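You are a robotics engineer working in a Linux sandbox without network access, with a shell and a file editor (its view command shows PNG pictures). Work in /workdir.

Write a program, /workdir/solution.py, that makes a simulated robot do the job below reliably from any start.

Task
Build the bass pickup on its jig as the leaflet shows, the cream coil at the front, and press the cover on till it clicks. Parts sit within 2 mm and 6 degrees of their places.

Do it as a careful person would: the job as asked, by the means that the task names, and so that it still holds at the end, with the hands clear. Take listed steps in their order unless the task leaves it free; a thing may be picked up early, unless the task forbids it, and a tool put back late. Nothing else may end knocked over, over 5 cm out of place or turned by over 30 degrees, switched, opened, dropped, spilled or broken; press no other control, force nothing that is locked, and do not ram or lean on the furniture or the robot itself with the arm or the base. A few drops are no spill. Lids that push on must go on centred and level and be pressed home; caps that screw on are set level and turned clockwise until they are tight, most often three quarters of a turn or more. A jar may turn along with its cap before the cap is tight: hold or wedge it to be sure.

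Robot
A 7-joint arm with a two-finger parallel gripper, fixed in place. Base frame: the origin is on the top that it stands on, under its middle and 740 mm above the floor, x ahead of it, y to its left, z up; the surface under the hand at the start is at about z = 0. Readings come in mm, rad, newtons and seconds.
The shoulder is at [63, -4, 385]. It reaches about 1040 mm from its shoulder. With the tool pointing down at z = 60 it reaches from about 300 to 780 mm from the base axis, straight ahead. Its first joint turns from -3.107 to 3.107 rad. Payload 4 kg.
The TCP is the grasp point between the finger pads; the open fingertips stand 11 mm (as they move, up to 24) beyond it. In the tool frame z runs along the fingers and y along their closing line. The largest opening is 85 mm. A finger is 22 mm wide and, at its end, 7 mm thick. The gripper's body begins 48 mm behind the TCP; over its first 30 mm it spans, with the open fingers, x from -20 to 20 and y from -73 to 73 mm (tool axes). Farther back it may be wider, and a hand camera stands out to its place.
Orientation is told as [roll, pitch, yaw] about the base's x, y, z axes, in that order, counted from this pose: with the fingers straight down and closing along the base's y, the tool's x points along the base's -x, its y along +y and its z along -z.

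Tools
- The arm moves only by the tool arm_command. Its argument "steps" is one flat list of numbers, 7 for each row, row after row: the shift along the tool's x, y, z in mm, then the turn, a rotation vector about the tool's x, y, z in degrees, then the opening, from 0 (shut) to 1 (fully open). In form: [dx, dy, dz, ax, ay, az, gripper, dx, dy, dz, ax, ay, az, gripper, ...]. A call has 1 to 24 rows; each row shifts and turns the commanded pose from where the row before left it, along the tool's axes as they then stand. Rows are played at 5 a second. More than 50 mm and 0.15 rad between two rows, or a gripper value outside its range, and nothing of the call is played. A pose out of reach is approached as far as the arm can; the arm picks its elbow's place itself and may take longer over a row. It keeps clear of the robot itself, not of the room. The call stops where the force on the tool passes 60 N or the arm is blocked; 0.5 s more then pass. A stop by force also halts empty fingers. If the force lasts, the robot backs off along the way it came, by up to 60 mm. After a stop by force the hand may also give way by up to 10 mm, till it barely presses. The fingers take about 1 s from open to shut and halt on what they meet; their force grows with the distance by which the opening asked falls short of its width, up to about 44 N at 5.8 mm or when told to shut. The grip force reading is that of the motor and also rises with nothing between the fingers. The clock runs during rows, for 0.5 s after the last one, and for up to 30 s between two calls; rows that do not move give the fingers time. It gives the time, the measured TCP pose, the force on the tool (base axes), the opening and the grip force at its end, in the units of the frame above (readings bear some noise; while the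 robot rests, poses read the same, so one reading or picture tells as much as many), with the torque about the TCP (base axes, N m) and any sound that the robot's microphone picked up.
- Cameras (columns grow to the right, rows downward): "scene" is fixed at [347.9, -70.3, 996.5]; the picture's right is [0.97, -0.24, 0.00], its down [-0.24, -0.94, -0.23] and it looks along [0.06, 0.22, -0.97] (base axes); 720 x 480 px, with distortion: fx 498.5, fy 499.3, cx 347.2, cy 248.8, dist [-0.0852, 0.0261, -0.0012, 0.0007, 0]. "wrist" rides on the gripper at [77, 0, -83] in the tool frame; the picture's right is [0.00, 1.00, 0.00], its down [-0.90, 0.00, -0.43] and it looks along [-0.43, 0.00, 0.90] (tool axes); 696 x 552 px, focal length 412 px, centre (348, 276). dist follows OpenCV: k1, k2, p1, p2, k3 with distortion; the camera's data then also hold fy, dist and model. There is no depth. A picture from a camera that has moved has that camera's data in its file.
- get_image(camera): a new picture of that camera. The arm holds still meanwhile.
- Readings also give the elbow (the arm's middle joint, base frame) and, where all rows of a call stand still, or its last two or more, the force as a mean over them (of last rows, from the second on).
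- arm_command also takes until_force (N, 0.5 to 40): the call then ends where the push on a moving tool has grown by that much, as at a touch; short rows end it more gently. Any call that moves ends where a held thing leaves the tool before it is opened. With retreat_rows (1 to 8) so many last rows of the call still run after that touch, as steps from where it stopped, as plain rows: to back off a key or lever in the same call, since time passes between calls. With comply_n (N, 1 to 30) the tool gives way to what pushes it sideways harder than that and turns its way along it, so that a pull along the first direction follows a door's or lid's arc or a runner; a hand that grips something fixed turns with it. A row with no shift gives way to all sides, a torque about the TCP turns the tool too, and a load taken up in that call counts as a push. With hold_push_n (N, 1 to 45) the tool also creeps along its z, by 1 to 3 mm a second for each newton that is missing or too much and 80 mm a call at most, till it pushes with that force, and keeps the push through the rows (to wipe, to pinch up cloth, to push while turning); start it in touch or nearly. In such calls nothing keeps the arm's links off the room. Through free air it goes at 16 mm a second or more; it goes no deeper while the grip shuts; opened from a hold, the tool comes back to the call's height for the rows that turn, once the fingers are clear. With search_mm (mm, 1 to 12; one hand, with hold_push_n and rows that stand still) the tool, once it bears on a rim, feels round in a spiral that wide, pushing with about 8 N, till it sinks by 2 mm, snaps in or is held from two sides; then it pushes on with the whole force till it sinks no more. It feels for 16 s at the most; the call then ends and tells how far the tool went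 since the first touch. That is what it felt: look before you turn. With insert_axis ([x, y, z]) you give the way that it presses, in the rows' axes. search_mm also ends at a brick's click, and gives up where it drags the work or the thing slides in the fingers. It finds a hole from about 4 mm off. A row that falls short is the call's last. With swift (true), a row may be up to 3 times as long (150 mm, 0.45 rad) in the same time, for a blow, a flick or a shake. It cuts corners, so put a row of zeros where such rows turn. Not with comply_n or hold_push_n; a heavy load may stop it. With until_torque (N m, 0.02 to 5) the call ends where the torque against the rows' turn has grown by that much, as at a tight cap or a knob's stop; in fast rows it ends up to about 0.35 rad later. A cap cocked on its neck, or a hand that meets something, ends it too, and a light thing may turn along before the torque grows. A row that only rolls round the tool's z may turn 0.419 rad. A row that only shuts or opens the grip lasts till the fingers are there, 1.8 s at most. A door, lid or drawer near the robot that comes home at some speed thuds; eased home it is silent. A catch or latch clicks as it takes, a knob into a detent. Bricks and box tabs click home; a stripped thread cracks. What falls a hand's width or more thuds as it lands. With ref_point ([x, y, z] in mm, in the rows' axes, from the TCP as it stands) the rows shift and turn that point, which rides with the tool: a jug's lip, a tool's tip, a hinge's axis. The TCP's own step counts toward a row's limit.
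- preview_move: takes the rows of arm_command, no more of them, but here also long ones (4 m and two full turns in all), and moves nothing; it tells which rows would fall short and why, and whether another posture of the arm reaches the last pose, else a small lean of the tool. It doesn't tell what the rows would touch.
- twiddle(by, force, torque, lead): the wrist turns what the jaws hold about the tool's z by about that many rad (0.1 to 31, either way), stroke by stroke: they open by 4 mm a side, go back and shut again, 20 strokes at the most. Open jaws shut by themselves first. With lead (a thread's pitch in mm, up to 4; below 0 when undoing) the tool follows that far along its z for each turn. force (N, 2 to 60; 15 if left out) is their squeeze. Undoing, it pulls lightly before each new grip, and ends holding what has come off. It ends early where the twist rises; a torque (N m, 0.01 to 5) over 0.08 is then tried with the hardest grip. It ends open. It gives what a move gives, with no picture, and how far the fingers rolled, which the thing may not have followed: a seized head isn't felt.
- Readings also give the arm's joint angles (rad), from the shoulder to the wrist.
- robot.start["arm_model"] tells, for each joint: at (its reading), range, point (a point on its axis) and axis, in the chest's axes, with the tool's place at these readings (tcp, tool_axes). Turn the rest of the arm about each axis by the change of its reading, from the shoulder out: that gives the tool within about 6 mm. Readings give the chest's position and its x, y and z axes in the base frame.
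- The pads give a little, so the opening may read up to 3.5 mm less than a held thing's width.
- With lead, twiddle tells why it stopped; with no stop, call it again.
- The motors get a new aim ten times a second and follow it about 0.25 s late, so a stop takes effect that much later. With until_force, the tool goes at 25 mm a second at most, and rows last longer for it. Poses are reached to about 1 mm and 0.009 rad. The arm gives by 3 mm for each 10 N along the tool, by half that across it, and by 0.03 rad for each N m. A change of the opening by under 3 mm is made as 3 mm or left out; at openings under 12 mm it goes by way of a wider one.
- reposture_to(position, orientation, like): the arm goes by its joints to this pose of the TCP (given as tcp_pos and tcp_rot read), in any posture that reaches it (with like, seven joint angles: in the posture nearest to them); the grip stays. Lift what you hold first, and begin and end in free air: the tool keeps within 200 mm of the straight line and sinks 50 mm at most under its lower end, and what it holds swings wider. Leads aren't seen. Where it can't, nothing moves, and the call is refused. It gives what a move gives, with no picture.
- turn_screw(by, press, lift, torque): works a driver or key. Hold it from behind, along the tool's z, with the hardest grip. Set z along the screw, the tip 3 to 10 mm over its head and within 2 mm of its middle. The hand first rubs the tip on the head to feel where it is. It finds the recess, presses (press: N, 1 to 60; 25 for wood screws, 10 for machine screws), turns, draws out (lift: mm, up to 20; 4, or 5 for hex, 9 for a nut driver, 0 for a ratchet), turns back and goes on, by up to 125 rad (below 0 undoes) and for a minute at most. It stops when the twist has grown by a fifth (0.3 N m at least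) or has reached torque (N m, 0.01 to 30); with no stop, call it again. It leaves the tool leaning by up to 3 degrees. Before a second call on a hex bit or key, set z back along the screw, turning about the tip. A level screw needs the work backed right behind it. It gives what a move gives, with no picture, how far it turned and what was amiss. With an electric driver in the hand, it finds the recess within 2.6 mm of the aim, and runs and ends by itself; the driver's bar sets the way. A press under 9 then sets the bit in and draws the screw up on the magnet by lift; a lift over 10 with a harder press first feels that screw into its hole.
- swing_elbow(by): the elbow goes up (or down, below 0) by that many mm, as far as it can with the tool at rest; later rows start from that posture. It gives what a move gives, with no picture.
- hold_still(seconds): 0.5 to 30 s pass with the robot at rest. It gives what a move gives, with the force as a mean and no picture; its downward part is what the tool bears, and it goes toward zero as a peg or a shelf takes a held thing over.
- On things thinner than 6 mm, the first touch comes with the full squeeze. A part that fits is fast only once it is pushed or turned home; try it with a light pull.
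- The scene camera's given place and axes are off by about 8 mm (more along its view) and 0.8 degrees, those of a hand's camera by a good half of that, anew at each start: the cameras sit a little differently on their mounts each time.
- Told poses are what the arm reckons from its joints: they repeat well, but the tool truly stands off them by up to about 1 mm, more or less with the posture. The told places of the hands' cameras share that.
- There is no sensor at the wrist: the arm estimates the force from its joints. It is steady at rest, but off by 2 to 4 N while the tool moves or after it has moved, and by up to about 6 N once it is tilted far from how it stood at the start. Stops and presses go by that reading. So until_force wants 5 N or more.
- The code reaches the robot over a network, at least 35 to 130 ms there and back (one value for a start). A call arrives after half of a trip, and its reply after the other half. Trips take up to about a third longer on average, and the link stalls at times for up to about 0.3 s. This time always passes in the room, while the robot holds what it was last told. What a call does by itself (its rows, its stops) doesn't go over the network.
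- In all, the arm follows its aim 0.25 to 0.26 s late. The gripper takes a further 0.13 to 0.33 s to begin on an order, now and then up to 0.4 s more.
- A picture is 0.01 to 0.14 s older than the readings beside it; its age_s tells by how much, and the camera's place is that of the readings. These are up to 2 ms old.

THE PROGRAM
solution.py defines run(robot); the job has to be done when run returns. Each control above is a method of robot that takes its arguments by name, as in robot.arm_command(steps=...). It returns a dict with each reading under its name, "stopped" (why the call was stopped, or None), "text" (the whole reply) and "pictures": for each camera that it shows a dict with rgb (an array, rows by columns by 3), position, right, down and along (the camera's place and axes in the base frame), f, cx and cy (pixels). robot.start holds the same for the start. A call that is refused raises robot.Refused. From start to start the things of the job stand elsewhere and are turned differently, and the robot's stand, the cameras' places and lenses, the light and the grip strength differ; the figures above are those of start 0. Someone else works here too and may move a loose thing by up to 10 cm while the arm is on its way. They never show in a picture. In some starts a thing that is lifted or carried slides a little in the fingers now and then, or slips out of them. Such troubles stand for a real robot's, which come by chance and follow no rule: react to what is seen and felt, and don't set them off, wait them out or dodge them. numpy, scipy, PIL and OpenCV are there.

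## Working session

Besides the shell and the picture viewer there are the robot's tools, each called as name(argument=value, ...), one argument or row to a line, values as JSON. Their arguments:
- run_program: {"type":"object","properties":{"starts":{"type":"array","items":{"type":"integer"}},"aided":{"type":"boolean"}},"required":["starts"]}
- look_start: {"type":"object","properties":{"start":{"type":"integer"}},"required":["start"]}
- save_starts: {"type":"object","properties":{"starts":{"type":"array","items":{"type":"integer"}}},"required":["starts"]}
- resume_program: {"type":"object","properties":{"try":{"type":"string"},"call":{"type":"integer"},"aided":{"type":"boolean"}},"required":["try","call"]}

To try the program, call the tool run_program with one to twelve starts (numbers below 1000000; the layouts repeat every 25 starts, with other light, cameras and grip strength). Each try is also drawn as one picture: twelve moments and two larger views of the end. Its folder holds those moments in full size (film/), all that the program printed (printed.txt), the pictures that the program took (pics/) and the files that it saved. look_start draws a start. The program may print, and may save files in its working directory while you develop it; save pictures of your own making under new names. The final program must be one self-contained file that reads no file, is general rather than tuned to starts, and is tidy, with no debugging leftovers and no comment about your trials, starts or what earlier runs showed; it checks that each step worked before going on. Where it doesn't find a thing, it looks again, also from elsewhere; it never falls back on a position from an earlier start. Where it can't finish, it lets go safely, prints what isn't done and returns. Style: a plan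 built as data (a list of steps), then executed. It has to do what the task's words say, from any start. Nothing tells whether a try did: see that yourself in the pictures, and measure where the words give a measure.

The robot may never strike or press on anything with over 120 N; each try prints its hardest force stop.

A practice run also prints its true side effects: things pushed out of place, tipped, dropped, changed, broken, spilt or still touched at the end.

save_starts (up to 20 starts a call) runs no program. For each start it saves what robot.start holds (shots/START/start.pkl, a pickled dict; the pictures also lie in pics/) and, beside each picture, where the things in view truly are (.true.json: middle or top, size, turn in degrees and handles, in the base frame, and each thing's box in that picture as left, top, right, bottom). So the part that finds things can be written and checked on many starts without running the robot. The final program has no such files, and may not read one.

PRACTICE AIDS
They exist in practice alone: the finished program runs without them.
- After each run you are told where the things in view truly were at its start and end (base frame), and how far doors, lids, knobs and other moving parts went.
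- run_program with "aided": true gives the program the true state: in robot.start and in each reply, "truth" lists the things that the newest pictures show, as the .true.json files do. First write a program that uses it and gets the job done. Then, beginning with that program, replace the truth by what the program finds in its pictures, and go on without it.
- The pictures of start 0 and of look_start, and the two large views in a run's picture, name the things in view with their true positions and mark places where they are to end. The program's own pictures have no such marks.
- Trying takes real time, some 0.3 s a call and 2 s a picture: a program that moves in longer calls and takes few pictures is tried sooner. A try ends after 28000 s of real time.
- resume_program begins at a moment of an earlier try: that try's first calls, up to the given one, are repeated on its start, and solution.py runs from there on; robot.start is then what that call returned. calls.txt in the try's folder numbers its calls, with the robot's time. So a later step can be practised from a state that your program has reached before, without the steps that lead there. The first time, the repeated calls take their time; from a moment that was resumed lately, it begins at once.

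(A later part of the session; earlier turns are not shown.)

```bash
cd /workdir && cat dev/arm.py dev/bench.py dev/grasp.py
```

```text
# ---------------------------------------------------------------- moving the arm

class Setback(Exception):
    """A move or a check went wrong; the step starts over, after a look round the place if one is given."""

    def __init__(self, reason, place=None):
        super().__init__(reason)
        self.place = place


def rows_along(curve, step=42.0):
    """Cuts a curve of poses, given for 0 to 1, into rows that the arm accepts."""
    count = 1
    while True:
        poses = [curve(k / count) for k in range(count + 1)]
        moves = [a.inv() @ b for a, b in zip(poses, poses[1:])]
        excess = max(max(np.linalg.norm(move.pos) / step, np.linalg.norm(rotvec(move.rot)) / 0.14) for move in moves)
        if excess <= 1.0001:
            return poses[1:]
        count = math.ceil(count * excess)


def line(start, goal, step=42.0):
    change = np.r_[goal.pos - start.pos, rotvec(goal.rot @ start.rot.T)]
    return rows_along(lambda share: start.nudged(change * share), step)


def through(poses, step):
    return [pose for start, goal in zip(poses, poses[1:]) for pose in line(start, goal, step)]


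def sweep(start, goal, last_joint, bow):
    """A path that never winds the wrist past its end: straight for bow 0, round the first joint for bow 1."""
    first, last = polar(start), polar(goal)
    first[5] = last_joint - math.pi + wrap(first[5] - last_joint + math.pi)
    last[0] = first[0] + wrap(last[0] - first[0])

    def curve(share):
        values = first + (last - first) * share
        pos = bow * from_polar(*values).pos + (1 - bow) * (start.pos + (goal.pos - start.pos) * share)
        return from_polar(*polar(Pose(pos, DOWN))[:3], *values[3:])
    return rows_along(curve)


class Arm:
    def __init__(self, robot):
        self.robot = robot
        self.opening = FULL_OPENING
        self.clicked = False
        self.read(robot.start)
        self.aim = self.pose
        self.mount = self.pose.inv() @ camera_of(robot.start["pictures"]["wrist"])

    def read(self, reply):
        self.reply = reply
        self.pose = Pose(reply["tcp_pos"], Rotation.from_euler("xyz", reply["tcp_rot"]).as_matrix() @ DOWN)
        self.width = reply["gripper_width"]
        self.force = np.array(reply["force"])
        self.joints = np.array(reply["joint angles"])
        self.clicked |= any(sound in str(reply.get("heard")) for sound in ("snap", "click"))

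    def play(self, path, **options):
        """Sends a path as rows, and tells whether the arm got to its end. A number in it sets the opening."""
        for first in range(0, len(path), 24):
            steps = []
            for item in path[first:first + 24]:
                pose, self.opening = (item, self.opening) if isinstance(item, Pose) else (self.aim, min(item, FULL_OPENING))
                move = self.aim.inv() @ pose
                steps += [*move.pos, *np.degrees(rotvec(move.rot)), self.opening / FULL_OPENING]
                self.aim = pose
            self.read(self.robot.arm_command(steps=[float(value) for value in steps], **options))
            if self.reply["stopped"] or np.linalg.norm(self.pose.pos - self.aim.pos) > 25:
                trace('   short', self.reply['stopped'], self.pose.pos - self.aim.pos, self.joints) if not options else None  #dbg
                turned = np.abs(np.reshape(steps, (-1, 7))[:, 3:6]).max() > 0.5
                self.aim = Pose(self.pose.pos, self.pose.rot if turned else self.aim.rot)
                self.opening = min(self.width, FULL_OPENING) if self.opening else 0.0
                return False
        return True

    def move(self, path):
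        if not self.play(path):
            raise Setback("the arm was stopped on its way")

    def glide(self, path):
        """Moves through free air, and draws the aim toward where the arm has come to rest."""
        self.move(path + path[-1:])
        self.aim = self.aim.nudged(np.r_[0.7 * (self.pose.pos - self.aim.pos), 0.5 * rotvec(self.pose.rot @ self.aim.rot.T)])

    def feel(self, path, force):
        """Follows a straight path till the tool touches something."""
        start, way = self.aim, unit(path[-1].pos - self.aim.pos)
        if not self.play(path, until_force=force):
            self.aim = start.shifted(way * ((self.pose.pos - start.pos) @ way))

    def relaxed(self):
        """The aim at which the tool stays where it is and presses on nothing."""
        return Pose(self.pose.pos, self.aim.rot)

    def raise_elbow(self):
        """Brings the elbow back up where it has drifted sideways."""
        upright = posture(self.pose)
        sag = 0 if upright is None else SHOULDER_HEIGHT + UPPER_ARM * math.cos(upright[1]) - self.reply["elbow"][2]
        if sag > 25:
            self.read(self.robot.swing_elbow(by=float(sag)))
            self.aim = self.pose

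    def unflip(self):
        """Brings a wrist that has flipped over back to its usual posture; for free air only."""
        self.read(self.robot.reposture_to(position=self.reply["tcp_pos"], orientation=self.reply["tcp_rot"],
                                          like=posture(self.pose).tolist()))
        self.aim = self.pose

    def look(self):
        reply = self.robot.get_image(camera="wrist")
        LOG.append(dict(cam='wrist', jpg=None, pic={k: v for k, v in reply['pictures']['wrist'].items()}, reply={k: v for k, v in self.reply.items() if k != 'pictures'}, truth=reply.get('truth'), mount=(self.mount.pos, self.mount.rot)))  #dbg
        trace('  pic', len(LOG) - 1, 't', self.reply['time'])  #dbg
        return View(reply["pictures"]["wrist"], self.pose, self.mount, self.width)


# ---------------------------------------------------------------- the bench

LEAFLET_TOP, LEAFLET_SLOPE, LEAFLET_HALF, LEAFLET_DEPTH = 270.0, rad(55), 210.0, 90.0
STATION_LEFT, STATION_RIGHT, NEIGHBOUR_LEAFLET = -300.0, 400.0, 172.0
OVER_ALL = 305.0
GAZE = np.array([-math.sin(rad(18)), 0.0, math.cos(rad(18))])


class Bench:
    """What is known of the room: the jig (its y points away from its front), the leaflet behind it, the other things."""

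    def __init__(self):
        self.jig = None
        self.leaflet = None
        self.leaflet_half = np.inf
        self.hue = None
        self.fixed = []
        self.loose = []
        self.built = []

    @property
    def things(self):
        return self.fixed + self.built + self.loose

    def besides(self, thing):
        return [other for other in self.things if other is not thing]

    def on_station(self, points, margin=0.0):
        """Which points lie in the free room of this station: before the sloping leaflets and short of the bench's end."""
        points = np.atleast_2d(points)
        u, v, z = self.jig.inv()(points).T
        slope = np.where(z < LEAFLET_TOP, np.maximum(z, 0) / math.tan(LEAFLET_SLOPE), np.inf) - margin
        aside, behind, _ = self.leaflet.inv()(points).T
        return (behind < slope + LEAFLET_DEPTH * (np.abs(aside) > self.leaflet_half + margin)) & (u < STATION_RIGHT - margin) \
            & ((u > STATION_LEFT + margin) | (v < NEIGHBOUR_LEAFLET + slope))

    def centre_leaflet(self, views):
        """Finds the leaflet's ends, as the stretch over which the pictures show its foot against the table."""
        aside = np.arange(-400.0, 400.0, 4.0)
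        paper, table = (self.leaflet(np.outer(aside, (1, 0, 0)) + offset) for offset in ((0, 5, 7), (0, -8, 0)))
        votes = count = 0
        for view in views:
            contrast = np.subtract(*tint_of(sample(view.image, view.project(np.array([paper, table]))))) * (2, 2, 1)
            seen = view.shows(paper) & view.shows(table)
            votes, count = votes + seen * np.clip(np.linalg.norm(contrast, axis=1) - 0.15, -0.1, 0.1), count + seen
        stretch = ndimage.uniform_filter1d(votes / np.maximum(count, 1), round(LEAFLET_HALF / 2), mode="constant")
        self.leaflet, self.leaflet_half = self.leaflet @ flat(aside[np.argmax(stretch)], 0), LEAFLET_HALF + 12
        sheet = Shape([np.zeros((0, 9))], [block(self.leaflet_half, 160, 0.5)])
        self.fixed = [Thing(Kind("leaflet", sheet, None), self.leaflet @ Pose(rot=turn([LEAFLET_SLOPE, 0, 0])) @ flat(0, 162))]

    def hits(self, points, margin, ignored=None):
        """The things that come within a margin of the points."""
        low = points[points[:, 2] < 70]
        return [thing for thing in self.besides(ignored)
                if len(low) and np.abs(low - thing.pose.pos).max(1).min() < 110
                and inside(thing.shape.boxes, thing.pose.inv()(low), margin).any()]

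    def passes(self, tool, opening, floor):
        """Whether the arm reaches the pose with its hand above a floor and clear of the room."""
        if posture(tool) is None:
            return False
        hand = tool(hand_skin(round(opening)))
        points = np.vstack([hand, tool(corners_of(finger_boxes(opening)[[0, 4]]).reshape(-1, 3))])
        if self.leaflet is None:
            return points[:, 2].min() > LEAFLET_TOP and not inside(STAND_BOXES, points, 8).any()
        return hand[:, 2].min() > floor and self.on_station(points, 4).all() and not inside(STAND_BOXES, points, 6).any()

    def allows(self, tool, opening, floor=10.0):
        """The same for a pose to work at, where the last joint must also be well short of its end."""
        return abs(polar(tool)[5] + math.pi) < 2.3 and self.passes(tool, opening, floor)

    def viewpoint(self, target, distance, twist=-math.pi, lean=0.0):
        """A tool pose from which the wrist camera sees the target, as near as can be to this twist and outward lean."""
        options = [(abs(more_lean) + 0.25 * abs(more_twist) + 0.1 * farther, more_lean, more_twist, farther)
                   for more_lean in range(-48, 61, 12) for more_twist in range(-120, 121, 30) for farther in (0, 40, 90)]
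        for _, more_lean, more_twist, farther in sorted(options):
            rot = from_polar(azimuth(target), 1, 0, 0, -lean - rad(more_lean), twist + rad(more_twist)).rot
            tool = Pose(target - rot @ (CAMERA.pos + GAZE * (distance + farther)), rot)
            if tool.pos[2] > 85 and np.linalg.norm(tool.pos[:2] - AXIS) > 200 and self.allows(tool, FULL_OPENING, 70):
                return tool
        return None

    def route(self, start, goal, last_joint, opening, height):
        """Rows from one pose to another: up, across with the TCP at a height or over it, and down."""
        for level in (height, height + 50, height + 120, max(height, OVER_ALL)):
            first, last = (pose.raised(max(0.0, level - pose.pos[2])) for pose in (start, goal))
            for bow in (0.0, 0.5, 1.0):
                rows = sweep(first, last, last_joint, bow)
                if all(self.passes(pose, opening, 56) for pose in rows):
                    return line(start, first) + rows + line(last, goal)
        return None


# ---------------------------------------------------------------- choosing a grasp

Grip = namedtuple("Grip", "tip width cost yaw pitches skews final rights",
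                  defaults=(0, (0, 8, -8, 16, -16, 24, -24, 32, -32, 40, -40, 48, -48), (0,), True, None))
Grip.__doc__ = """A way to hold a thing, in the thing's frame.

tip: the middle of the fingertips. yaw: the closing line's turn from y. pitches: how far the hand may lean about that
line. skews: how far it may come turned, to let the closing fingers swing the thing round. final: firm enough to fit
the thing with. rights: the kind and frame that the thing gets when it is stood up. Angles are in degrees.
"""
Grasp = namedtuple("Grasp", "tool held kind width opening direct")
SKEWS = (0, 14, -14, 26, -26, 38, -38)


def across(width, tip, offsets, cost=0.0, **more):
    return [Grip((x, 0, tip), width, cost + 0.12 * abs(x), **more) for x in offsets]


def endwise(length, tip, offsets, cost):
    return [Grip((0, y, tip), length, cost + 0.3 * abs(y), 90, final=False) for y in offsets]


ASIDE = (0, 4, -4, 8, -8)
ALONG = (0, 8, -8, 16, -16, 24, -24)
GRIPS = {
    "base plate": across(54.7, -3.0, ALONG) + across(54.7, -0.7, ALONG, 1) + across(50, 3.4, ALONG, 9, final=False)
    + [Grip((39.5 * s, 0, 8), 25.9, 8, skews=SKEWS[:3], final=False) for s in SIDES]
    + [Grip((39.5 * s, ROW * t, 8), 2.6, 10, yaw, final=False) for s, t in QUARTERS for yaw in range(40, 141, 10)],
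    "bar": across(10, 4.8, ALONG, skews=SKEWS) + across(10, 6.8, ALONG, 6) + endwise(81, 2.0, ASIDE, 14),
    "spacer": across(4.9, 5.8, ALONG, skews=SKEWS) + across(4.9, 5.8, (32, -32, 40, -40), 6, final=False)
    + endwise(80.8, 4.0, ASIDE, 14),
    "leaning spacer": endwise(80.8, -1.0, ASIDE, 0),
    "flat spacer": [Grip((0, 1.2 * s, -0.5), 80.8, 0, 90, (58 * s, 52 * s), final=False,
                         rights=("spacer", Pose((0, -4.95 * s, 2.45), turn([-s * math.pi / 2, 0, 0]))))
                    for s in SIDES]
    + endwise(80.8, -1.0, ASIDE, 16) + across(9.9, -1.0, ALONG + (34, -34), 26, skews=SKEWS, final=False),
    "cream coil": across(22.6, 2.5, ALONG, skews=SKEWS) + across(22.6, 7.0, ALONG, 3),
    "black coil": across(22.6, 7.7, ALONG) + across(22.6, 2.0, ALONG, skews=SKEWS, final=False),
    "pole piece": [Grip((0, 0, tip), 9.5, cost, yaw) for tip, cost in ((13.5, 0), (17, 4), (19.5, 10)) for yaw in range(0, 180, 10)],
    "lying pole piece": [Grip((6.0 * s, 0, 0.6), 9.5, 0, pitches=(55 * s, 45 * s, 35 * s), final=False,
                              rights=("pole piece", Pose((-11.5 * s, 0, 4.75), turn([0, s * math.pi / 2, 0]))))
                         for s in SIDES] + across(9.5, 0.5, (0, 6, -6, 12, -12), 20, skews=SKEWS, final=False)
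    + endwise(23, 1.0, ASIDE, 23),
    "cover": across(54.6, 7.0, ALONG, skews=SKEWS[:5]) + across(54.6, 16.0, ALONG, 5)
    + [Grip((44.6 * s, 0, 10), 4.2, 10, 90, skews=SKEWS[:5], final=False) for s in SIDES],
}


def tool_on(grip, pitch, flip):
    """The tool's pose in the thing's frame; when the hand leans, the lower corner of its fingertips keeps the height."""
    rot = turn_z(rad(grip.yaw)) @ turn([0, rad(pitch), 0]) @ turn_z(flip) @ DOWN
    corner = min(7.0, abs(pitch) / 4)
    anchor = (-math.copysign(corner, rot[2, 0]), 0, tip_reach(grip.width))
    return Pose(grip.tip - rot @ anchor + UP * (11 - corner) * math.sin(rad(abs(pitch))), rot)


def backed_off(tool, distance):
    return tool @ Pose((0, 0, -distance))


def lifted(tool):
    """The two poses by which a grasped thing leaves its place: straight up, then back along the fingers."""
    return [tool.raised(28), backed_off(tool.raised(28), 30)]


def grasp_options(thing):
    """All grasps of a thing that its grips allow, the most promising first, each with the room to keep round it."""
    options = []
    for grip in GRIPS.get(thing.kind.name, ()):
        for pitch, skew, flip in itertools.product(grip.pitches, grip.skews, (0, math.pi)):
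            tool = thing.pose @ flat(*grip.tip[:2], 0, rad(skew)) @ flat(-grip.tip[0], -grip.tip[1]) @ tool_on(grip, pitch, flip)
            direct = grip.final and not skew and abs(pitch) <= 16
            cost = grip.cost + 12 * (not direct) + 0.2 * abs(skew) + abs(polar(tool)[5] + math.pi) \
                + (0 if grip.rights else 0.2 * abs(pitch) + 4 * tool.tilt)
            name, frame = grip.rights or (thing.kind.name, flat(0, 0, 0, rad(grip.yaw) * (thing.shape is POLE)))
            held = tool_on(grip, pitch, flip).inv() @ frame
            if grip.rights and held.inv()(hand_skin(round(grip.width)))[:, 2].min() < 10:
                continue
            span = grip.width / math.cos(rad(skew)) + 22 * abs(math.tan(rad(skew)))
            for gap, margin, more_cost in ((6.0, 4.0, 0), (3.5, 2.0, 2), (2.0, 0.7, 7)):
                opening = max(NARROW, round(span + 2 * gap))
                if opening <= FULL_OPENING:
                    options.append((cost + more_cost, margin, skew, Grasp(tool, held, KINDS[name], grip.width, opening, direct)))
    return sorted(options, key=lambda option: option[0])


def choose_grasp(bench, thing, handy_only=False):
    """The best free grasp and no blockers; or else None and the parts that stand in the way of a good one.

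    A handy grasp is one with which the thing can be fitted or stood up. For a toppled thing, the fingertips may touch
    what it lies on.
    """
    blockers = []
    for _, margin, skew, grasp in grasp_options(thing):
        if handy_only and not grasp.direct and grasp.kind is thing.kind:
            continue
        tool = grasp.tool
        fingers = tool(finger_skin(grasp.width, grasp.opening))
        if thing.kind.toppled:
            fingers[:, 2] = np.maximum(fingers[:, 2], thing.pose.pos[2] + margin + 2.5)
        if fingers[:, 2].min() < bench.jig.pos[2] - 1.6 or any(
                np.linalg.norm(move.pos) < 6 and np.linalg.norm(rotvec(move.rot)) < 0.12
                for move in (tool.inv() @ failed for failed in thing.failed_grasps)):
            continue
        if not all(bench.allows(pose, grasp.opening) for pose in [tool, backed_off(tool, 55)] + lifted(tool)):
            continue
        hit = bench.hits(fingers, margin, thing) + bench.hits(tool(hand_skin(round(grasp.opening))), 8, thing)
        if skew:
            hit += bench.hits((tool @ grasp.held)(skin_of(thing.shape.boxes, 4.0)) + UP, 0.5, thing)
        if not hit:
            return (grasp, []) if grasp.direct or not blockers else (None, blockers)
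        if grasp.direct and not blockers and all(other.kind.name in GRIPS and other in bench.loose for other in hit):
            blockers = hit
    return None, blockers


def as_felt(grasp, width):
    """A spacer that lies askew may roll either way between the closing fingers; their opening tells which."""
    if grasp.kind.part == "spacer" and grasp.width < 20 and (width > 7.5) != (grasp.width > 7.5):
        return grasp._replace(kind=KINDS["flat spacer" if width > 7.5 else "spacer"], width=14.8 - grasp.width, direct=False)
    return grasp


def burdens(bench, thing):
    """The parts that lie on a thing or stand in it."""
    def rests_on(other):
        points = thing.pose.inv()(other.pose(skin_of(other.shape.boxes, 3.0)))
        above = points[points[:, 2] > thing.shape.boxes[0, 1, 2] + 1] * (1, 1, 0) + (0, 0, 0.5)
        return inside(thing.shape.boxes, above).any()
    return [other for other in bench.loose if other is not thing and other.kind.name in GRIPS and rests_on(other)]


def free_place(bench, kind, held, width, near):
    """A level pose on the table, with room round it and in easy reach, and the tool pose that sets the thing down there."""
    spots = [bench.jig((u, v, 0)) for u in range(-200, 301, 20) for v in range(-200, 161, 20)]
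    outline = skin_of(kind.shape.boxes, 6.0) * (1, 1, 0.1)
    opening = min(FULL_OPENING, round(width + 12))
    fingers = finger_skin(width, opening)
    over = max(0.0, -held.inv()(fingers)[:, 2].min())
    for room in (34, 22, 12):
        for spot in sorted(spots, key=lambda spot: np.linalg.norm(spot - near)):
            if not 400 < np.linalg.norm(spot[:2] - AXIS) < 620:
                continue
            for yaw in (0, 180, 30, -30, 150, -150, 60, -60, 120, -120, 90, -90):
                pose = flat(*spot, azimuth(spot) + rad(yaw))
                tool = (pose @ held.inv()).raised(over)
                if not bench.on_station(pose(outline), 50).all() or bench.hits(pose(outline), room):
                    continue
                if abs(polar(tool)[5] + math.pi) < 1.9 and all(bench.allows(one, opening) for one in [tool] + lifted(tool)) \
                        and not bench.hits(tool(np.vstack([fingers, hand_skin(opening)])), 6) \
                        and choose_grasp(bench, Thing(kind, pose), True)[0]:
                    return pose, tool
    return None, None
```

```bash
cd /workdir && sed -n 1,290p dev/job.py
```

```text
# ---------------------------------------------------------------- the job

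Step = namedtuple("Step", "text part base seat entry let_go way")
Step.__doc__ = """One part to fit: its seat in the frame of the part it goes on, the height over the seat at which it
first meets that part, the height at which the fingers must let go, and the way it goes in."""

PLAN = [
    Step("base plate onto the jig's pins", "base plate", "jig", flat(0, 0, JIG_TOP), 9.5, 0, "lower"),
    Step("ceramic bar into the middle channel", "bar", "base plate", flat(0, 0, 3), 3, 0, "tuck_in"),
    Step("spacer into the front channel", "spacer", "base plate", flat(0, -20.9, 3), 3, 0, "tuck_in"),
    Step("spacer into the back channel", "spacer", "base plate", flat(0, 20.9, 3), 3, 0, "tuck_in"),
    Step("cream coil onto the front posts", "cream coil", "base plate", flat(0, -ROW, 13), 6, 0, "lower"),
    Step("black coil onto the back posts", "black coil", "base plate", flat(0, ROW, 13), 6, 3.4, "lower"),
    *(Step(f"pole piece into hole {k + 1} of the {coil}", "pole piece", coil, flat(x, 0, -10), 21, 10.5, "lower")
      for coil in ("cream coil", "black coil") for k, x in enumerate(HOLES)),
    Step("cover on till it clicks", "cover", "base plate", flat(0, 0, 3), 21, 0, "snap_on"),
]

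TRIES = 14
CARRY = 58.0
TOP, RIM_OPENING = 23.0, 42.0
REGISTERED = np.array([0.8, 0.8, 0.5, 0.001, 0.001, 0.002])
SETTLED = np.array([0.35, 0.35, 0.15, 0.001, 0.001, 0.005])
ON_SEAT = np.array([0.5, 0.35, 3.0, 0.006, 0.04, 0.006])
IN_HOLE = np.array([0.15, 0.15, 3.0, 0.002, 0.002, 0.002])
NUDGES = [(0, 0), (-0.7, 0), (0.7, 0), (0, 0.6), (0, -0.6), (-1.4, 0), (1.4, 0), (-0.8, 0.7), (-0.8, -0.7), (0.8, 0.7),
          (0.8, -0.7), (-2.2, 0), (2.2, 0)]

# A strip goes into its channel by one corner: that corner's offset toward the end wall, toward the side wall and
# upward, and how much of the sideways and of the lengthwise tilt is left.
TUCK = [(-2.0, -1.6, 5.5, 1, 1), (-2.0, -1.6, -0.3, 1, 1), (3.5, -1.6, -0.3, 1, 1), (3.5, -1.6, -0.8, 1, 0),
        (1.0, 3.5, -1.5, 1, 0), (0.5, 3.0, -2.0, 0, 0), (0, 0, -3.5, 0, 0)]


def facing(pose, frame):
    """Of a pose and its half turn, the one that points the way of the frame."""
    return pose if pose.rot[:, 0] @ frame.rot[:, 0] > 0 else pose @ flat(0, 0, 0, math.pi)


def handiest(tools):
    """Of several tool poses, the one that leaves the last joint farthest from its ends."""
    return min(tools, key=lambda tool: abs(polar(tool)[5] + math.pi))


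class Builder:
    def __init__(self, robot):
        self.robot = robot
        self.arm = Arm(robot)
        self.bench = Bench()
        self.held = self.taken = self.grasp = None
        self.unchecked = False
        self.doubted_spots, self.empty_spots = [], []
        self.lucky_nudges = {}
        self.surveys = 0

    # ---- getting about

    def travel(self, goal, first=(), then=()):
        if self.arm.joints[5] < 0:
            self.carry(from_polar(azimuth(self.arm.pose.pos), 420, OVER_ALL + 90, 0, 0, polar(self.arm.pose)[5]))
            self.arm.unflip()
            trace('unflipped', self.arm.joints)  #dbg
        self.carry(goal, first, then)

    def carry(self, goal, first=(), then=()):
        arm = self.arm
        hanging = tip_reach(min(first, default=arm.width)) if self.held is None else 42.0
        height = OVER_ALL if self.bench.leaflet is None else CARRY + hanging
        rows = self.bench.route(arm.aim, goal, arm.joints[6], max(arm.opening, arm.width), height)
        if rows is None:
            raise Setback("no free way for the arm")
        arm.glide([*first, *rows, *then])
        arm.raise_elbow()

    def view_of(self, target, distance, twist=-180, lean=0):
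        """A list with a picture of the target, or an empty one if the camera cannot get there."""
        tool = self.bench.viewpoint(target, distance, rad(twist), rad(lean))
        try:
            if tool is not None:
                self.travel(tool)
                return [self.arm.look()]
        except Setback as setback:
            trace('view_of', setback)  #dbg
            pass
        return []

    # ---- looking round

    def find_jig(self):
        """Finds the jig from high up: where the scene camera suggests it, and failing that all round the arm."""
        scene = View(self.robot.get_image(camera="scene")["pictures"]["scene"])
        guesses = [pose.pos for _, pose in Chart([scene], flat(200, 0), 700, 850, 2.5).search(JIG, keep=2, apart=60)]
        guesses += [from_polar(rad(bearing), 500, 0, 0, 0, 0).pos for bearing in range(-120, 121, 30)]
        for guess in guesses:
            views = self.view_of(guess, 410)
            for score, jig in Chart(views, flat(*guess[:2]), 260, 260, 1.5).search(JIG, yaws=60):
                if score > 0.6:
                    return jig, views
        raise Setback("the jig is not in sight")

    def learn_bench(self):
        """Finds the jig, its front and the leaflet, calibrates the wrist camera on the jig, and lists the parts."""
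        bench = self.bench
        jig, views = self.find_jig()
        jig = fit(JIG, jig, views)[0]
        if print_on(views[0], jig, 1) > print_on(views[0], jig, -1):
            jig = jig @ flat(0, 0, 0, math.pi)
        views += self.view_of(jig((0, 150, 0)), 410)
        ground = jig(np.mgrid[-250:300:10, -150:170:10, 0:1].reshape(3, -1).T)
        bench.hue = np.median(tint_of(sample(views[0].image, views[0].project(ground[views[0].shows(ground)])[None]))[0], 0)[:2]
        feet = Chart(views, flat(*jig((30, 215, 0))[:2], 0, jig.yaw), 200, 70, 1.5).search(LEAFLET_FOOT, yaws=120)
        if not feet:
            raise Setback("the leaflet is not in sight")
        bench.jig, bench.leaflet, bench.leaflet_half = jig, facing(feet[0][1], jig), np.inf
        for twist, lean in ((-270, 0), (-225, 22), (-180, 0), (-135, -15), (-90, 0)):
            views += self.view_of(jig((0, 0, 20)), 190, twist, lean)
        wide = self.survey_views()
        showing = [view for view in views + wide if view.shows(jig.pos[None])[0]]
        jig, mount, score = calibrate(jig, self.arm.mount, showing)
        trace('jig', pp(jig), score, 'mount', pp(CAMERA.inv() @ mount), 'leaflet', pp(jig.inv() @ bench.leaflet), print_on(views[0], jig, 1), print_on(views[0], jig, -1))  #dbg
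        if score < 0.5:
            raise Setback("the pictures of the jig do not agree")
        felt = self.press(flat(*jig.pos, jig.yaw).raised(JIG_TOP), NARROW, 5)
        trace('felt', felt, jig.pos[2] + felt)  #dbg
        jig, self.arm.mount, score = calibrate(jig.raised(felt * (abs(felt) < 3)), mount, showing, 0.02)
        trace('  again', pp(jig), score)  #dbg
        for view in wide:
            view.camera = view.tool @ self.arm.mount
        bench.jig = flat(*jig.pos, jig.yaw)
        bench.built = [Thing(Kind("jig", JIG, WOOD), jig)]
        bench.centre_leaflet(views + wide)
        trace('leaflet', pp(jig.inv() @ bench.leaflet))  #dbg
        self.take_stock(wide)

    def survey_views(self, shift=0.0):
        rows = (-165, -15, 135)
        return [view for k, u in enumerate((-220, -70, 80, 230)) for v in rows[::1 if k % 2 else -1]
                for view in self.view_of(self.bench.jig((u + shift, v + shift / 2, 0)), 290)]

    def take_stock(self, views, centre=None, radius=np.inf):
        """Lists the loose things anew: all of them, or those within a radius of a centre."""
        bench = self.bench
        frame = flat(*(bench.jig.pos if centre is None else centre)[:2], 0, bench.jig.yaw)

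        def wanted(pos):
            return np.linalg.norm((pos - frame.pos)[:2]) < radius and bench.on_station(pos * (1, 1, 0), 3)[0] \
                and bench.jig.inv()(pos)[0] > STATION_LEFT - 40 and not is_among(pos, self.empty_spots)

        bench.loose = [thing for thing in bench.loose if not wanted(thing.pose.pos)]
        chart = Chart(views, frame, min(400, radius + 60), min(310, radius + 60), 1.5)
        bench.loose += find_things(chart, bench.hue, bench.things, wanted)
        for t in bench.loose: trace('   stock', t.kind.name, '%.2f' % t.score, pp(t.pose))  #dbg

    def look_round(self, centre):
        views = [view for s, t in ((1, 1), (1, -1), (-1, -1), (-1, 1)) for view in self.view_of(centre + (60 * s, 60 * t, 0), 260)]
        self.take_stock(views, centre, 150)

    def nearest(self, part):
        """The loose part of this name that lies nearest to the jig, looked for anew if none is known."""
        bench = self.bench
        for again in (False, True):
            if again:
                self.surveys += 1
                self.take_stock(self.survey_views(45.0 * (self.surveys % 3 - 1) or 20.0))
            parts = [thing for thing in bench.loose if thing.kind.part == part]
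            if parts:
                return min(parts, key=lambda thing: (len(thing.failed_grasps), thing.kind.name != part,
                                                     np.linalg.norm(thing.pose.pos - bench.jig.pos)))
        raise Setback(f"no {part} is in sight")

    # ---- handling

    def fetch(self, part):
        """Ends with a part of this name in the fingers, held so that it can be fitted."""
        for _ in range(4):
            if self.held is None:
                self.pick(self.nearest(part))
            elif self.held.kind.part != part or not self.grasp.direct:
                put = self.set_aside()
                self.pick(put if put.kind.part == part else self.nearest(part))
            if self.grasp.direct:
                return
        raise Setback(f"no firm hold on the {part}")

    def pick(self, thing, depth=0):
        """Takes a loose thing up, first setting aside the parts that are in the way."""
        looked = False
        for _ in range(6):
            grasp, blockers = choose_grasp(self.bench, thing)
            blockers = burdens(self.bench, thing) or blockers
            if blockers and depth < 2:
                trace('blocked by', blockers[0].kind.name)  #dbg
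                self.pick(blockers[0], depth + 1)
                self.set_aside()
                looked = False
            elif grasp is None:
                thing.failed_grasps.clear()
                raise Setback(f"no way to grasp the {thing.kind.name}", thing.pose.pos)
            elif looked:
                return self.take(thing, grasp)
            else:
                self.travel(backed_off(grasp.tool, 55))
                self.confirm(thing)
                looked = True
        raise Setback(f"the way to the {thing.kind.name} does not come free")

    def confirm(self, thing):
        """Checks from close by that the thing is still there; one that a second round of pictures shows is believed."""
        seen = find_again(thing, self.arm.look(), self.bench.hue, self.bench.besides(thing))
        if seen is not None:
            thing.pose = facing(seen.pose, thing.pose)
        elif not is_among(thing.pose.pos, self.doubted_spots):
            self.doubted_spots.append(thing.pose.pos)
            raise Setback(f"the {thing.kind.name} is not where it was", thing.pose.pos)

    def take(self, thing, grasp):
        arm = self.arm
        trace('take', thing.kind.name, 'tool', pp(grasp.tool @ Pose(rot=DOWN)), 'held', pp(grasp.held), grasp.width, grasp.opening, grasp.direct)  #dbg
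        self.travel(backed_off(grasp.tool, 55), [grasp.opening], [backed_off(grasp.tool, 30)])
        arm.feel(line(arm.aim, Pose(grasp.tool.pos, arm.aim.rot), 4.0), 9)
        if np.linalg.norm(arm.pose.pos - grasp.tool.pos) < (4.5 if thing.kind.toppled else 2.5):
            arm.move([0.0, 0.0])
            trace('  shut', pp(arm.pose.inv() @ grasp.tool), arm.width, arm.reply['grasp_force'])  #dbg
            grasp = as_felt(grasp, arm.width)
            if max(0.5, grasp.width - 3.5) < arm.width < grasp.width + 2:
                self.bench.loose.remove(thing)
                slip = (arm.pose.inv() @ grasp.tool).pos * (1, 0, 1)
                self.held, self.taken, self.grasp = Thing(grasp.kind, grasp.held.shifted(slip)), thing, grasp
                return arm.move(through([arm.aim, *lifted(arm.aim)], 10.0))
            if is_among(thing.pose.pos, self.doubted_spots) and arm.width < 0.5:
                self.empty_spots.append(thing.pose.pos)
        trace('  miss', pp(arm.pose.inv() @ grasp.tool), arm.width)  #dbg
        thing.failed_grasps.append(grasp.tool)
        arm.move([grasp.opening, *line(arm.aim, backed_off(arm.aim, 55), 15.0)])
        raise Setback(f"the fingers missed the {thing.kind.name}", thing.pose.pos if len(thing.failed_grasps) % 2 == 0 else None)

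    def measure_held(self):
        """Corrects where the held thing sits in the fingers, and gives the picture."""
        view = self.arm.look()
        pose, score = find_in_hand(self.held, view, self.arm.width)
        trace('  held', pp(self.held.pose.inv() @ pose), '%.2f' % score)  #dbg
        if self.arm.width < self.grasp.width - 3.5:
            raise Setback(f"the {self.held.kind.name} has left the fingers")
        if score > 0.3:
            self.held.pose = pose
        return view

    def let_go(self, spare):
        arm = self.arm
        thing = Thing(self.held.kind, arm.pose @ self.held.pose)
        self.held = None
        rest = arm.relaxed()
        arm.move([rest, rest, max(NARROW, self.grasp.width + spare), *line(rest, rest.raised(12), 4.0),
                  *line(rest.raised(12), backed_off(rest.raised(12), 40), 20.0), FULL_OPENING])
        return thing

    def set_aside(self):
        """Puts the held thing down, level, on a free part of the table; failing that, back where it came from."""
        arm, held = self.arm, self.held
        self.measure_held()
        place, tool = free_place(self.bench, held.kind, held.pose, self.grasp.width, arm.pose.pos * (1, 1, 0))
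        trace('aside', place and pp(place))  #dbg
        tool = tool or self.grasp.tool
        self.travel(tool.raised(12))
        arm.feel(line(arm.aim, arm.aim.raised(-15), 1.5), 5)
        trace('  down', arm.pose.pos - tool.pos, arm.force)  #dbg
        thing = self.let_go(10)
        if place is None:
            self.taken.failed_grasps.append(tool)
            self.bench.loose.append(self.taken)
            raise Setback("no free place on the table")
        thing.pose = flat(*thing.pose.pos[:2], place.pos[2], thing.pose.yaw)
        self.bench.loose.append(thing)
        return thing

    def recover(self, place):
        """Gets the hand free after a setback, and looks round where something is amiss or has slipped out."""
        arm = self.arm
        if self.held is not None:
            arm.play([0.0, 0.0])
            if arm.width < max(0.5, self.grasp.width - 3.5):
                trace('LOST', self.held.kind.name, arm.pose.pos)  #dbg
                self.held, place = None, arm.pose.pos
        start = arm.relaxed()
        clear = start.raised(max(0.0, 110.0 - start.pos[2]))
        arm.move([*line(arm.aim, start), *line(start, clear, 15.0), FULL_OPENING if self.held is None else 0.0])
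        if place is not None and self.held is None:
            self.look_round(place * (1, 1, 0))
```

```bash
cd /workdir && sed -n 291,510p dev/job.py; cat dev/inj.py dev/lib.py dev/st.sh dev/t2.sh dev/tr.sh
```

```text
    # ---- fitting

    def base_of(self, step):
        return next(thing for thing in self.bench.built if thing.kind.name == step.base)

    def seat_of(self, step, view=None, in_view=()):
        """Where the part of this step belongs: as reckoned, or as one picture shows it."""
        bench, base = self.bench, self.base_of(step)
        if view is None:
            return base.pose @ step.seat
        jig = bench.built[0]
        seen = fit(JIG, jig.pose, [view], REGISTERED, [*bench.besides(jig), *in_view])[0]
        pose, score = fit(base.shape, seen @ jig.pose.inv() @ base.pose, [view], SETTLED,
                          [*bench.besides(base), *in_view], (4, 2.5, 1.5))
        trace('  base', (seen.pos - jig.pose.pos), pp(base.pose.inv() @ pose), '%.2f' % score)  #dbg
        return pose @ step.seat

    def tool_for(self, seat):
        """The tool pose that puts the held part on its seat, the best way round."""
        ways = 12 if self.held.shape is POLE else 2
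        tools = [seat @ flat(0, 0, 0, 2 * math.pi * k / ways) @ self.held.pose.inv() for k in range(ways)]
        return min(tools, key=lambda tool: (not self.bench.allows(tool, self.grasp.width), abs(polar(tool)[5] + math.pi)))

    def aim_at(self, step):
        """Hovers over the seat and measures, in one picture, the held part and its seat; gives the seat and the tool."""
        self.arm.clicked = False
        hover = self.tool_for(self.seat_of(step)).raised(step.entry + 8)
        self.unchecked = True
        self.travel(hover)
        view = self.measure_held()
        seat = self.seat_of(step, view, [Thing(self.held.kind, view.tool @ self.held.pose)])
        checkpoint(self, step)  #dbg
        return seat, self.tool_for(seat)

    def enter(self, step, tool, slack, force):
        """Lowers the held part with a light force; where it meets an edge, lifts it and tries a little to the side."""
        arm = self.arm
        height = step.entry + 3.0
        lucky = self.lucky_nudges.get(step.part, (0, 0))
        for nudge in [lucky] + [nudge for nudge in NUDGES if nudge != lucky]:
            shifted = tool.shifted(flat(0, 0, 0, tool.yaw)((*nudge, 0)))
            arm.glide(line(arm.aim, shifted.raised(height)))
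            bottom = arm.aim.raised((step.let_go or -3.5) - height)
            entered = arm.aim.raised(max(-6.0, bottom.pos[2] - arm.aim.pos[2] + 1.5))
            arm.feel(line(arm.aim, entered, 1.5) + line(entered, bottom, 3.0), force)
            height = arm.pose.pos[2] - tool.pos[2]
            trace('  peck', nudge, arm.pose.pos - tool.pos, arm.force)  #dbg
            if arm.width < self.grasp.width - 3.5:
                break
            if height < step.let_go + slack:
                self.lucky_nudges[step.part] = nudge
                return
            height += 2.5
        self.give_up_hold()

    def give_up_hold(self):
        """A part that does not go in is put down and taken anew."""
        self.grasp = self.grasp._replace(direct=False)
        raise Setback(f"the {self.held.kind.part} does not go in")

    def lower(self, step, seat, tool):
        self.enter(step, tool, 1.6, 11 if self.held.shape is PLATE else 7)
        return self.let_go(4.5)

    def tuck_in(self, step, seat, tool):
        """Dips one corner of the held strip into its channel, slides it to the walls and levels it there."""
        half = self.held.shape.boxes[0, 1]
        end = math.copysign(1, seat.inv()(tool.pos)[0])
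        side = math.copysign(1, step.seat.pos[1])
        corner = Pose((end * half[0], side * half[1], 0))
        roll = math.atan(1.6 / (2 * half[1] - 0.5)) if half[1] > 3 else rad(16)
        poses = [seat @ corner @ Pose((end * x, side * y, z), turn([-side * roll * rolled, end * rad(2.5) * pitched, 0]))
                 @ corner.inv() @ seat.inv() @ tool for x, y, z, rolled, pitched in TUCK]
        self.arm.glide(line(self.arm.aim, poses[0].raised(3)) + poses[:1])
        self.arm.move(through(poses, 2.0) + poses[-1:])
        trace('  tucked', self.arm.pose.pos - tool.pos, self.arm.force)  #dbg
        if self.arm.pose.pos[2] - tool.pos[2] > 2.2:
            self.give_up_hold()
        return self.let_go(4.5)

    def snap_on(self, step, seat, tool):
        """Pushes the cover down till it clicks; if it slides in the grip first, the fingertips press on its rim."""
        arm = self.arm
        self.enter(step, tool, 2.2, 7)
        for _ in range(9):
            if not arm.clicked and arm.pose.pos[2] > tool.pos[2] - 1.5:
                arm.move([arm.aim.raised(-2)] * 2)
                trace('  push', arm.pose.pos - tool.pos, arm.force)  #dbg
        thing = self.let_go(4.5)
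        if not arm.clicked:
            self.press(seat.raised(TOP), RIM_OPENING, 42)
        return thing

    def press(self, top, opening, force):
        """Presses on a face with the fingertips till the force is there or it clicks; tells how high the face was felt."""
        arm = self.arm
        tool = handiest([top @ flat(0, 0, tip_reach(opening), yaw) @ Pose(rot=DOWN) for yaw in (0, math.pi)])
        self.travel(tool.raised(16), [opening])
        arm.feel(line(arm.aim, tool.raised(-3), 1.5), 7)
        for _ in range(2 + force // 5):
            arm.move([arm.aim.raised(-2.5)] * 2)
            trace('  press', arm.pose.pos - tool.pos, arm.force)  #dbg
            if arm.clicked or arm.force[2] > force:
                break
        felt = arm.pose.pos[2] - tool.pos[2]
        arm.move([*line(arm.aim, tool.raised(40), 10.0), FULL_OPENING])
        return felt

    def look_at_work(self, across):
        """A slanting picture of the work from beside the jig or from its end."""
        tools = [self.bench.jig @ flat(0, 0, 95, rad(yaw + 90 * across)) @ Pose(rot=DOWN) @ Pose((40, 0, 0)) for yaw in (0, 180)]
        self.travel(handiest(tools))
        return self.arm.look()

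    def is_seated(self, step, view, leeway=2.0):
        """Whether the picture shows the part of this step down on its seat."""
        kind = KINDS[step.part]
        seat = self.seat_of(step, view, [Thing(kind, self.seat_of(step))])
        upright = kind.shape is POLE
        guesses = [seat @ Pose((0, 0, rise), turn([0, pitch * rise / 40, 0])) for rise in (0, 1.5, 3, 6)
                   for pitch in ((0, 1, -1) if 0 < rise < 6 and not upright else (0,))]
        pose, score = best_fit(kind.shape, guesses, [view], IN_HOLE if upright else ON_SEAT, self.bench.built, (4, 2.5, 1.5), doubt=0.01)
        foot = corners_of(kind.shape.boxes[:1])[0, ::2]
        off = seat.inv()(pose(foot)) - foot
        trace('  seated', pp(seat.inv() @ pose), '%.2f' % score, np.abs(off).max(0))  #dbg
        return score > 0.25 and (off < (1.8, 1.5, 1.5)).all() and (off > (-1.8, -1.5, -2.5)).all() \
            and tint_fits(Thing(kind, pose), [view], self.bench.hue, self.bench.built, leeway)

    def inspect(self, step):
        """Tells whether the part sits, by its click or by a picture from either of two sides; gives the pictures too."""
        views, seated = [], self.arm.clicked and step.way == "snap_on"
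        for across in (True, False):
            if not seated:
                views.append(self.look_at_work(across))
                seated = step.way != "snap_on" and self.is_seated(step, views[-1])
        self.unchecked = False
        return seated, views

    def fell_into_place(self, step):
        """Whether a part that was over the work, and now is neither held nor lying about, has found its seat."""
        needed = sum(later.part == step.part for later in PLAN[PLAN.index(step):])
        if not self.unchecked or self.held or sum(thing.kind.part == step.part for thing in self.bench.loose) >= needed:
            return False
        seated = self.arm.clicked if step.way == "snap_on" else \
            all(self.is_seated(step, self.look_at_work(across), 1.2) for across in (True, False))
        self.unchecked = False
        return seated

    def do_step(self, step):
        bench = self.bench
        if not self.fell_into_place(step):
            self.fetch(step.part)
            thing = getattr(self, step.way)(step, *self.aim_at(step))
            seated, views = self.inspect(step)
            if not seated and thing.shape is POLE:
                self.press(self.seat_of(step).raised(TOP), 0.0, 8)
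                seated, views = self.inspect(step)
            if not seated:
                guesses = along(thing.pose) + along(self.seat_of(step))
                thing.pose, thing.score = best_fit(thing.shape, guesses, views, ANYHOW, bench.things)
                trace('  astray', pp(self.seat_of(step).inv() @ thing.pose), '%.2f' % thing.score)  #dbg
                if thing.score < 0.45:
                    raise Setback(f"the {step.part} is not on its seat", bench.jig.pos)
                bench.loose.append(thing)
                raise Setback(f"the {step.part} does not sit right")
        bench.built.append(Thing(KINDS[step.part], self.seat_of(step)))

    def persist(self, action, *args):
        """Tries an action till it works; tells whether it did."""
        for _ in range(TRIES):
            try:
                action(*args)
                return True
            except (Setback, self.robot.Refused) as setback:
                trace('SETBACK', setback)  #dbg
                try:
                    self.recover(getattr(setback, "place", None))
                except (Setback, self.robot.Refused) as again:
                    trace('SETBACK in recovery', again)  #dbg
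                    pass
        return False

    def withdraw(self):
        """Leaves nothing in the fingers and lifts the hand clear."""
        if self.held is not None:
            self.set_aside()
        self.arm.move(line(self.arm.aim, self.arm.aim.raised(max(0.0, 200.0 - self.arm.aim.pos[2]))))


def is_among(pos, spots):
    return any(np.linalg.norm(pos - spot) < 4 for spot in spots)


def print_on(view, jig, side):
    """How much print shows on the strip of the jig's board on one side of its block."""
    points = jig(np.mgrid[30:42:1.0, -48:48:0.7, 11.4:12].reshape(3, 12, -1).T[..., [1, 0, 2]] * (1, side, 1))
    return np.abs(np.diff(tint_of(sample(view.image, view.project(points)))[..., 2], axis=0)).mean()


def run(robot):
    robot = Spy(robot)  #dbg
    builder = Builder(robot)
    steps = list(PLAN)
    if builder.persist(builder.learn_bench):
        while steps and builder.persist(builder.do_step, steps[0]):
            trace('DONE', steps[0].text, builder.arm.reply['time'], 'call', robot.n)  #dbg
            steps.pop(0)
    builder.persist(builder.withdraw)
    print("Not done: " + "; ".join(step.text for step in steps) if steps else "The pickup is built.")
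run_ = run  #dbg
def run(robot):  #dbg
    try: run_(robot)  #dbg
    except Exception:  #dbg
        import traceback; trace(traceback.format_exc()); print('CRASH')  #dbg
    pickle.dump(LOG, open('log.pkl', 'wb'))  #dbg
_take = Builder.take  #dbg
_rng = np.random.default_rng()  #dbg
_dropped = {}  #dbg
def take_inj(self, thing, grasp):  #dbg
    part = thing.kind.part; n = _dropped.get(part, 0)  #dbg
    done = sum(t.kind.part == part for t in self.bench.built)  #dbg
    if not grasp.direct or n > done or (part == 'pole piece' and n >= 4):  #dbg
        return _take(self, thing, grasp)  #dbg
    global lifted  #dbg
    keep = lifted  #dbg
    h = _rng.uniform(22, 45)  #dbg
    lifted = lambda tool: [tool.raised(12), tool.raised(h).nudged(np.r_[0, 0, 0, _rng.normal(0, 0.07, 2), 0])]  #dbg
    try: _take(self, thing, grasp)  #dbg
    finally: lifted = keep  #dbg
    _dropped[part] = n + 1  #dbg
    trace('INJ', part, round(h))  #dbg
    self.arm.move([max(12.5, grasp.width + 5)] * 2)  #dbg
    self.arm.move([self.arm.aim.raised(20)])  #dbg
    raise Setback("the arm was stopped on its way")  #dbg
Builder.take = take_inj  #dbg
import pickle,sys,time,json,glob,os
MODS=open('/workdir/dev/ORDER').read().split()
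exec(compile(''.join(open(f'/workdir/dev/{n}.py').read() for n in MODS),'/workdir/tmp/all.py','exec'))
open('/workdir/tmp/all.py','w').write(''.join(open(f'/workdir/dev/{n}.py').read() for n in MODS))
np.set_printoptions(precision=2,suppress=True,linewidth=170)
def trace(*a): print(*a)
def overlay(view,items,zoom=2,pad=25,gamma=1,full=False):
    pts=[];
    for sh,pose in items:
        p,t=sh.seen_from(pose.inv()(view.camera.pos)); p=pose(p); pts.append(view.project(p[view.shows(p)]))
    uv=np.vstack(pts) if pts else np.zeros((0,2))
    if full or not len(uv): lo=np.array([0,0]); hi=np.array([696,552])
    else: lo=np.maximum(uv.min(0)-pad,0).astype(int); hi=(uv.max(0)+pad).astype(int)
    im=cv2.resize(view.rgb[lo[1]:hi[1],lo[0]:hi[0],::-1],None,fx=zoom,fy=zoom,interpolation=cv2.INTER_CUBIC)
    im=(255*(im/255.)**gamma).astype(np.uint8)
    for u in (uv-lo+.5)*zoom-.5: cv2.circle(im,tuple(np.round(u*16).astype(int)),14 if zoom>1.5 else 8,(255,0,255),-1,cv2.LINE_AA,4)
    return im
def sheet(ims,cols,out='/workdir/tmp/a.png'):
    h=max(i.shape[0] for i in ims);w=max(i.shape[1] for i in ims)
    ims=[cv2.copyMakeBorder(i,0,h-i.shape[0],0,w-i.shape[1],0) for i in ims]
    while len(ims)%cols: ims.append(np.zeros_like(ims[0]))
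    cv2.imwrite(out,np.vstack([np.hstack(ims[i:i+cols]) for i in range(0,len(ims),cols)]))
def pp(p): return '(%.2f %.2f %.2f | %.2f %.2f %.2f)'%(*p.pos,*np.degrees(Rotation.from_matrix(p.rot).as_euler('xyz')))
def tool_of(r): return Pose(r["tcp_pos"], Rotation.from_euler("xyz", r["tcp_rot"]).as_matrix() @ DOWN)
def views(run):
    run=f'/workdir/runs/{run}' if os.path.isdir(f'/workdir/runs/{run}') else glob.glob(f'/workdir/runs/{run}*')[0]
    L=pickle.load(open(run+'/log.pkl','rb')); m=Pose(*L[-1]['mount'])
    old=np.linalg.norm(m.pos)<50
    V=[View(l['pic'],tool_of(l['reply']),CAMERA@m if old else m,l['reply']['gripper_width']) for l in L]
    if old:
        g=pickle.load(open(sorted(glob.glob(run+'/state_*.pkl'))[0],'rb'))['jig']
        jig,m,sc=calibrate(Pose(*g),CAMERA@m,[v for v in V[:19] if v.shows(g[0][None])[0]])
        for v in V: v.camera=v.tool@m
        L[0]['jig']=jig; L[0]['score']=sc
    else: L[0]['jig']=Pose(*pickle.load(open(sorted(glob.glob(run+'/state_*.pkl'))[0],'rb'))['jig'])
    L[0]['run']=run; L[0]['mount']=m
    return V,L
def state(L,n=None):
    f=sorted(glob.glob(L[0]['run']+'/state_*.pkl'),key=lambda p:int(p.split('_')[-1][:-4]))
    return pickle.load(open(f[0] if n is None else L[0]['run']+f'/state_{n}.pkl','rb'))
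def crop(view,pos,half=60,zoom=3,gamma=1,items=()):
    c=view.project(np.array(pos,float)); lo=np.clip(c-half,0,[696-2*half,552-2*half]).astype(int); hi=lo+2*half
    im=cv2.resize(view.rgb[lo[1]:hi[1],lo[0]:hi[0],::-1],None,fx=zoom,fy=zoom,interpolation=cv2.INTER_CUBIC)
    im=(255*(im/255.)**gamma).astype(np.uint8)
    for sh,pose in items:
        p,t=sh.seen_from(pose.inv()(view.camera.pos))
        for u in (view.project(pose(p))-lo+.5)*zoom-.5: cv2.circle(im,tuple(np.round(u*16).astype(int)),12,(255,0,255),-1,cv2.LINE_AA,4)
    return im
def truth(l,*names): return [(t['name'],t['centre'],t.get('turn'),t.get('size')) for t in l['truth'] or [] if any(n in t['name'] for n in names)]
def P6(x,y,z,a,b,c): return Pose((x,y,z),Rotation.from_euler('xyz',[a,b,c],degrees=True).as_matrix())
def offline(L,n=None):
    """a Builder without robot, from checkpoint n"""
    s=state(L,n); b=Builder.__new__(Builder); b.bench=Bench(); P=lambda p: None if p is None else Pose(*p)
    T=lambda ts:[Thing(KINDS.get(n) or Kind("jig",JIG,WOOD),P(p)) for n,p in ts]
    b.bench.jig,b.bench.leaflet,b.bench.hue=P(s['jig']),P(s['leaflet']),s['hue']; b.bench.leaflet_half=222; b.empty_spots=[]
    b.bench.loose,b.bench.built=T(s['loose']),T(s['built'])
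    d=L[0]['jig']@b.bench.built[0].pose.inv()
    for t in b.bench.things: t.pose=d@t.pose
    b.bench.jig=flat(*L[0]['jig'].pos,L[0]['jig'].yaw)
    return b,PLAN[s['step']],s
def events(L,word):
    pic=ck=None
    for line in open(L[0]['run']+'/trace.txt'):
        if line.startswith('  pic'): pic=int(line.split()[1])
        if line.startswith('  ckpt'): ck=int(line.split()[1])
        if line.startswith(word): yield pic,ck,line.strip()
#!/bin/bash
# st.sh RUNPREFIX : one block per start with the troubles
for d in /workdir/runs/$1*; do f=$d/trace.txt; echo "== $(basename $d) done $(grep -c DONE $f) pecks $(grep -c peck $f) t $(grep DONE $f | tail -1 | awk '{print $(NF-2)}')"
grep 'SETBACK\|LOST\|Error\|blocked\|astray\|   !\|press\|INJ\|thud' $f | grep -v "held thing left\|arm was stopped" | sed 's/; the commanded pose.*one//; s/SETBACK//; s/  */ /g' | cut -c1-${W:-70} | uniq -c | sed 's/^ *1 //; s/^ *//' | head -${N:-12} | tr '\n' ';'; echo; done
#!/bin/bash
# t2.sh RUN FROM_DONE [TO_DONE]: trace between two DONE counts, terse
f=$(ls -d /workdir/runs/$1* | head -1)/trace.txt
awk -v a=$2 -v b=${3:-$2} '/^DONE/{n++} n>=a && n<=b' $f | awk '/^  pic/{p=$2; next} {print (p!=""? "#" p " ":"") $0; p=""}' | grep -v "${X:-ckpt\|  base\|  held\|seated\|  peck\|tucked\|  push\|arm was stopped}" | grep -v "stock ${S:-NONE}" | sed 's/; the commanded pose.*one//; s/np.float64//g; s/np.True_//g; s/np.False_/F/g; s/\([0-9]\)\.\([0-9]\)[0-9]\([ )]\)/\1.\2\3/g; s/-0\.0\([ )]\)/0\1/g; s/\([ (]\)0\.0\([ )]\)/\10\2/g; s/\([ (]\)0\.0\([ )]\)/\10\2/g; s/  */ /g; s/ held (.*) \([0-9.]* [0-9.]* [TF]\).*/ \1/; s/pole piece/pole/; s/SETBACK/!!/' | cut -c1-${W:-120}
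#!/bin/bash
# tr.sh RUN [grep -v pattern]
f=/workdir/runs/$1/trace.txt; [ -f $f ] || f=$(ls -d /workdir/runs/$1* | head -1)/trace.txt
grep -v "${KEEP:-  pic\|ckpt\|stock}${2:+\\|$2}" $f | sed 's/; the commanded pose.*one//; s/np.float64//g; s/np.True_//g; s/  */ /g; s/-0\.00/0/g; s/0\.00/0/g' | cut -c1-${W:-170}
```

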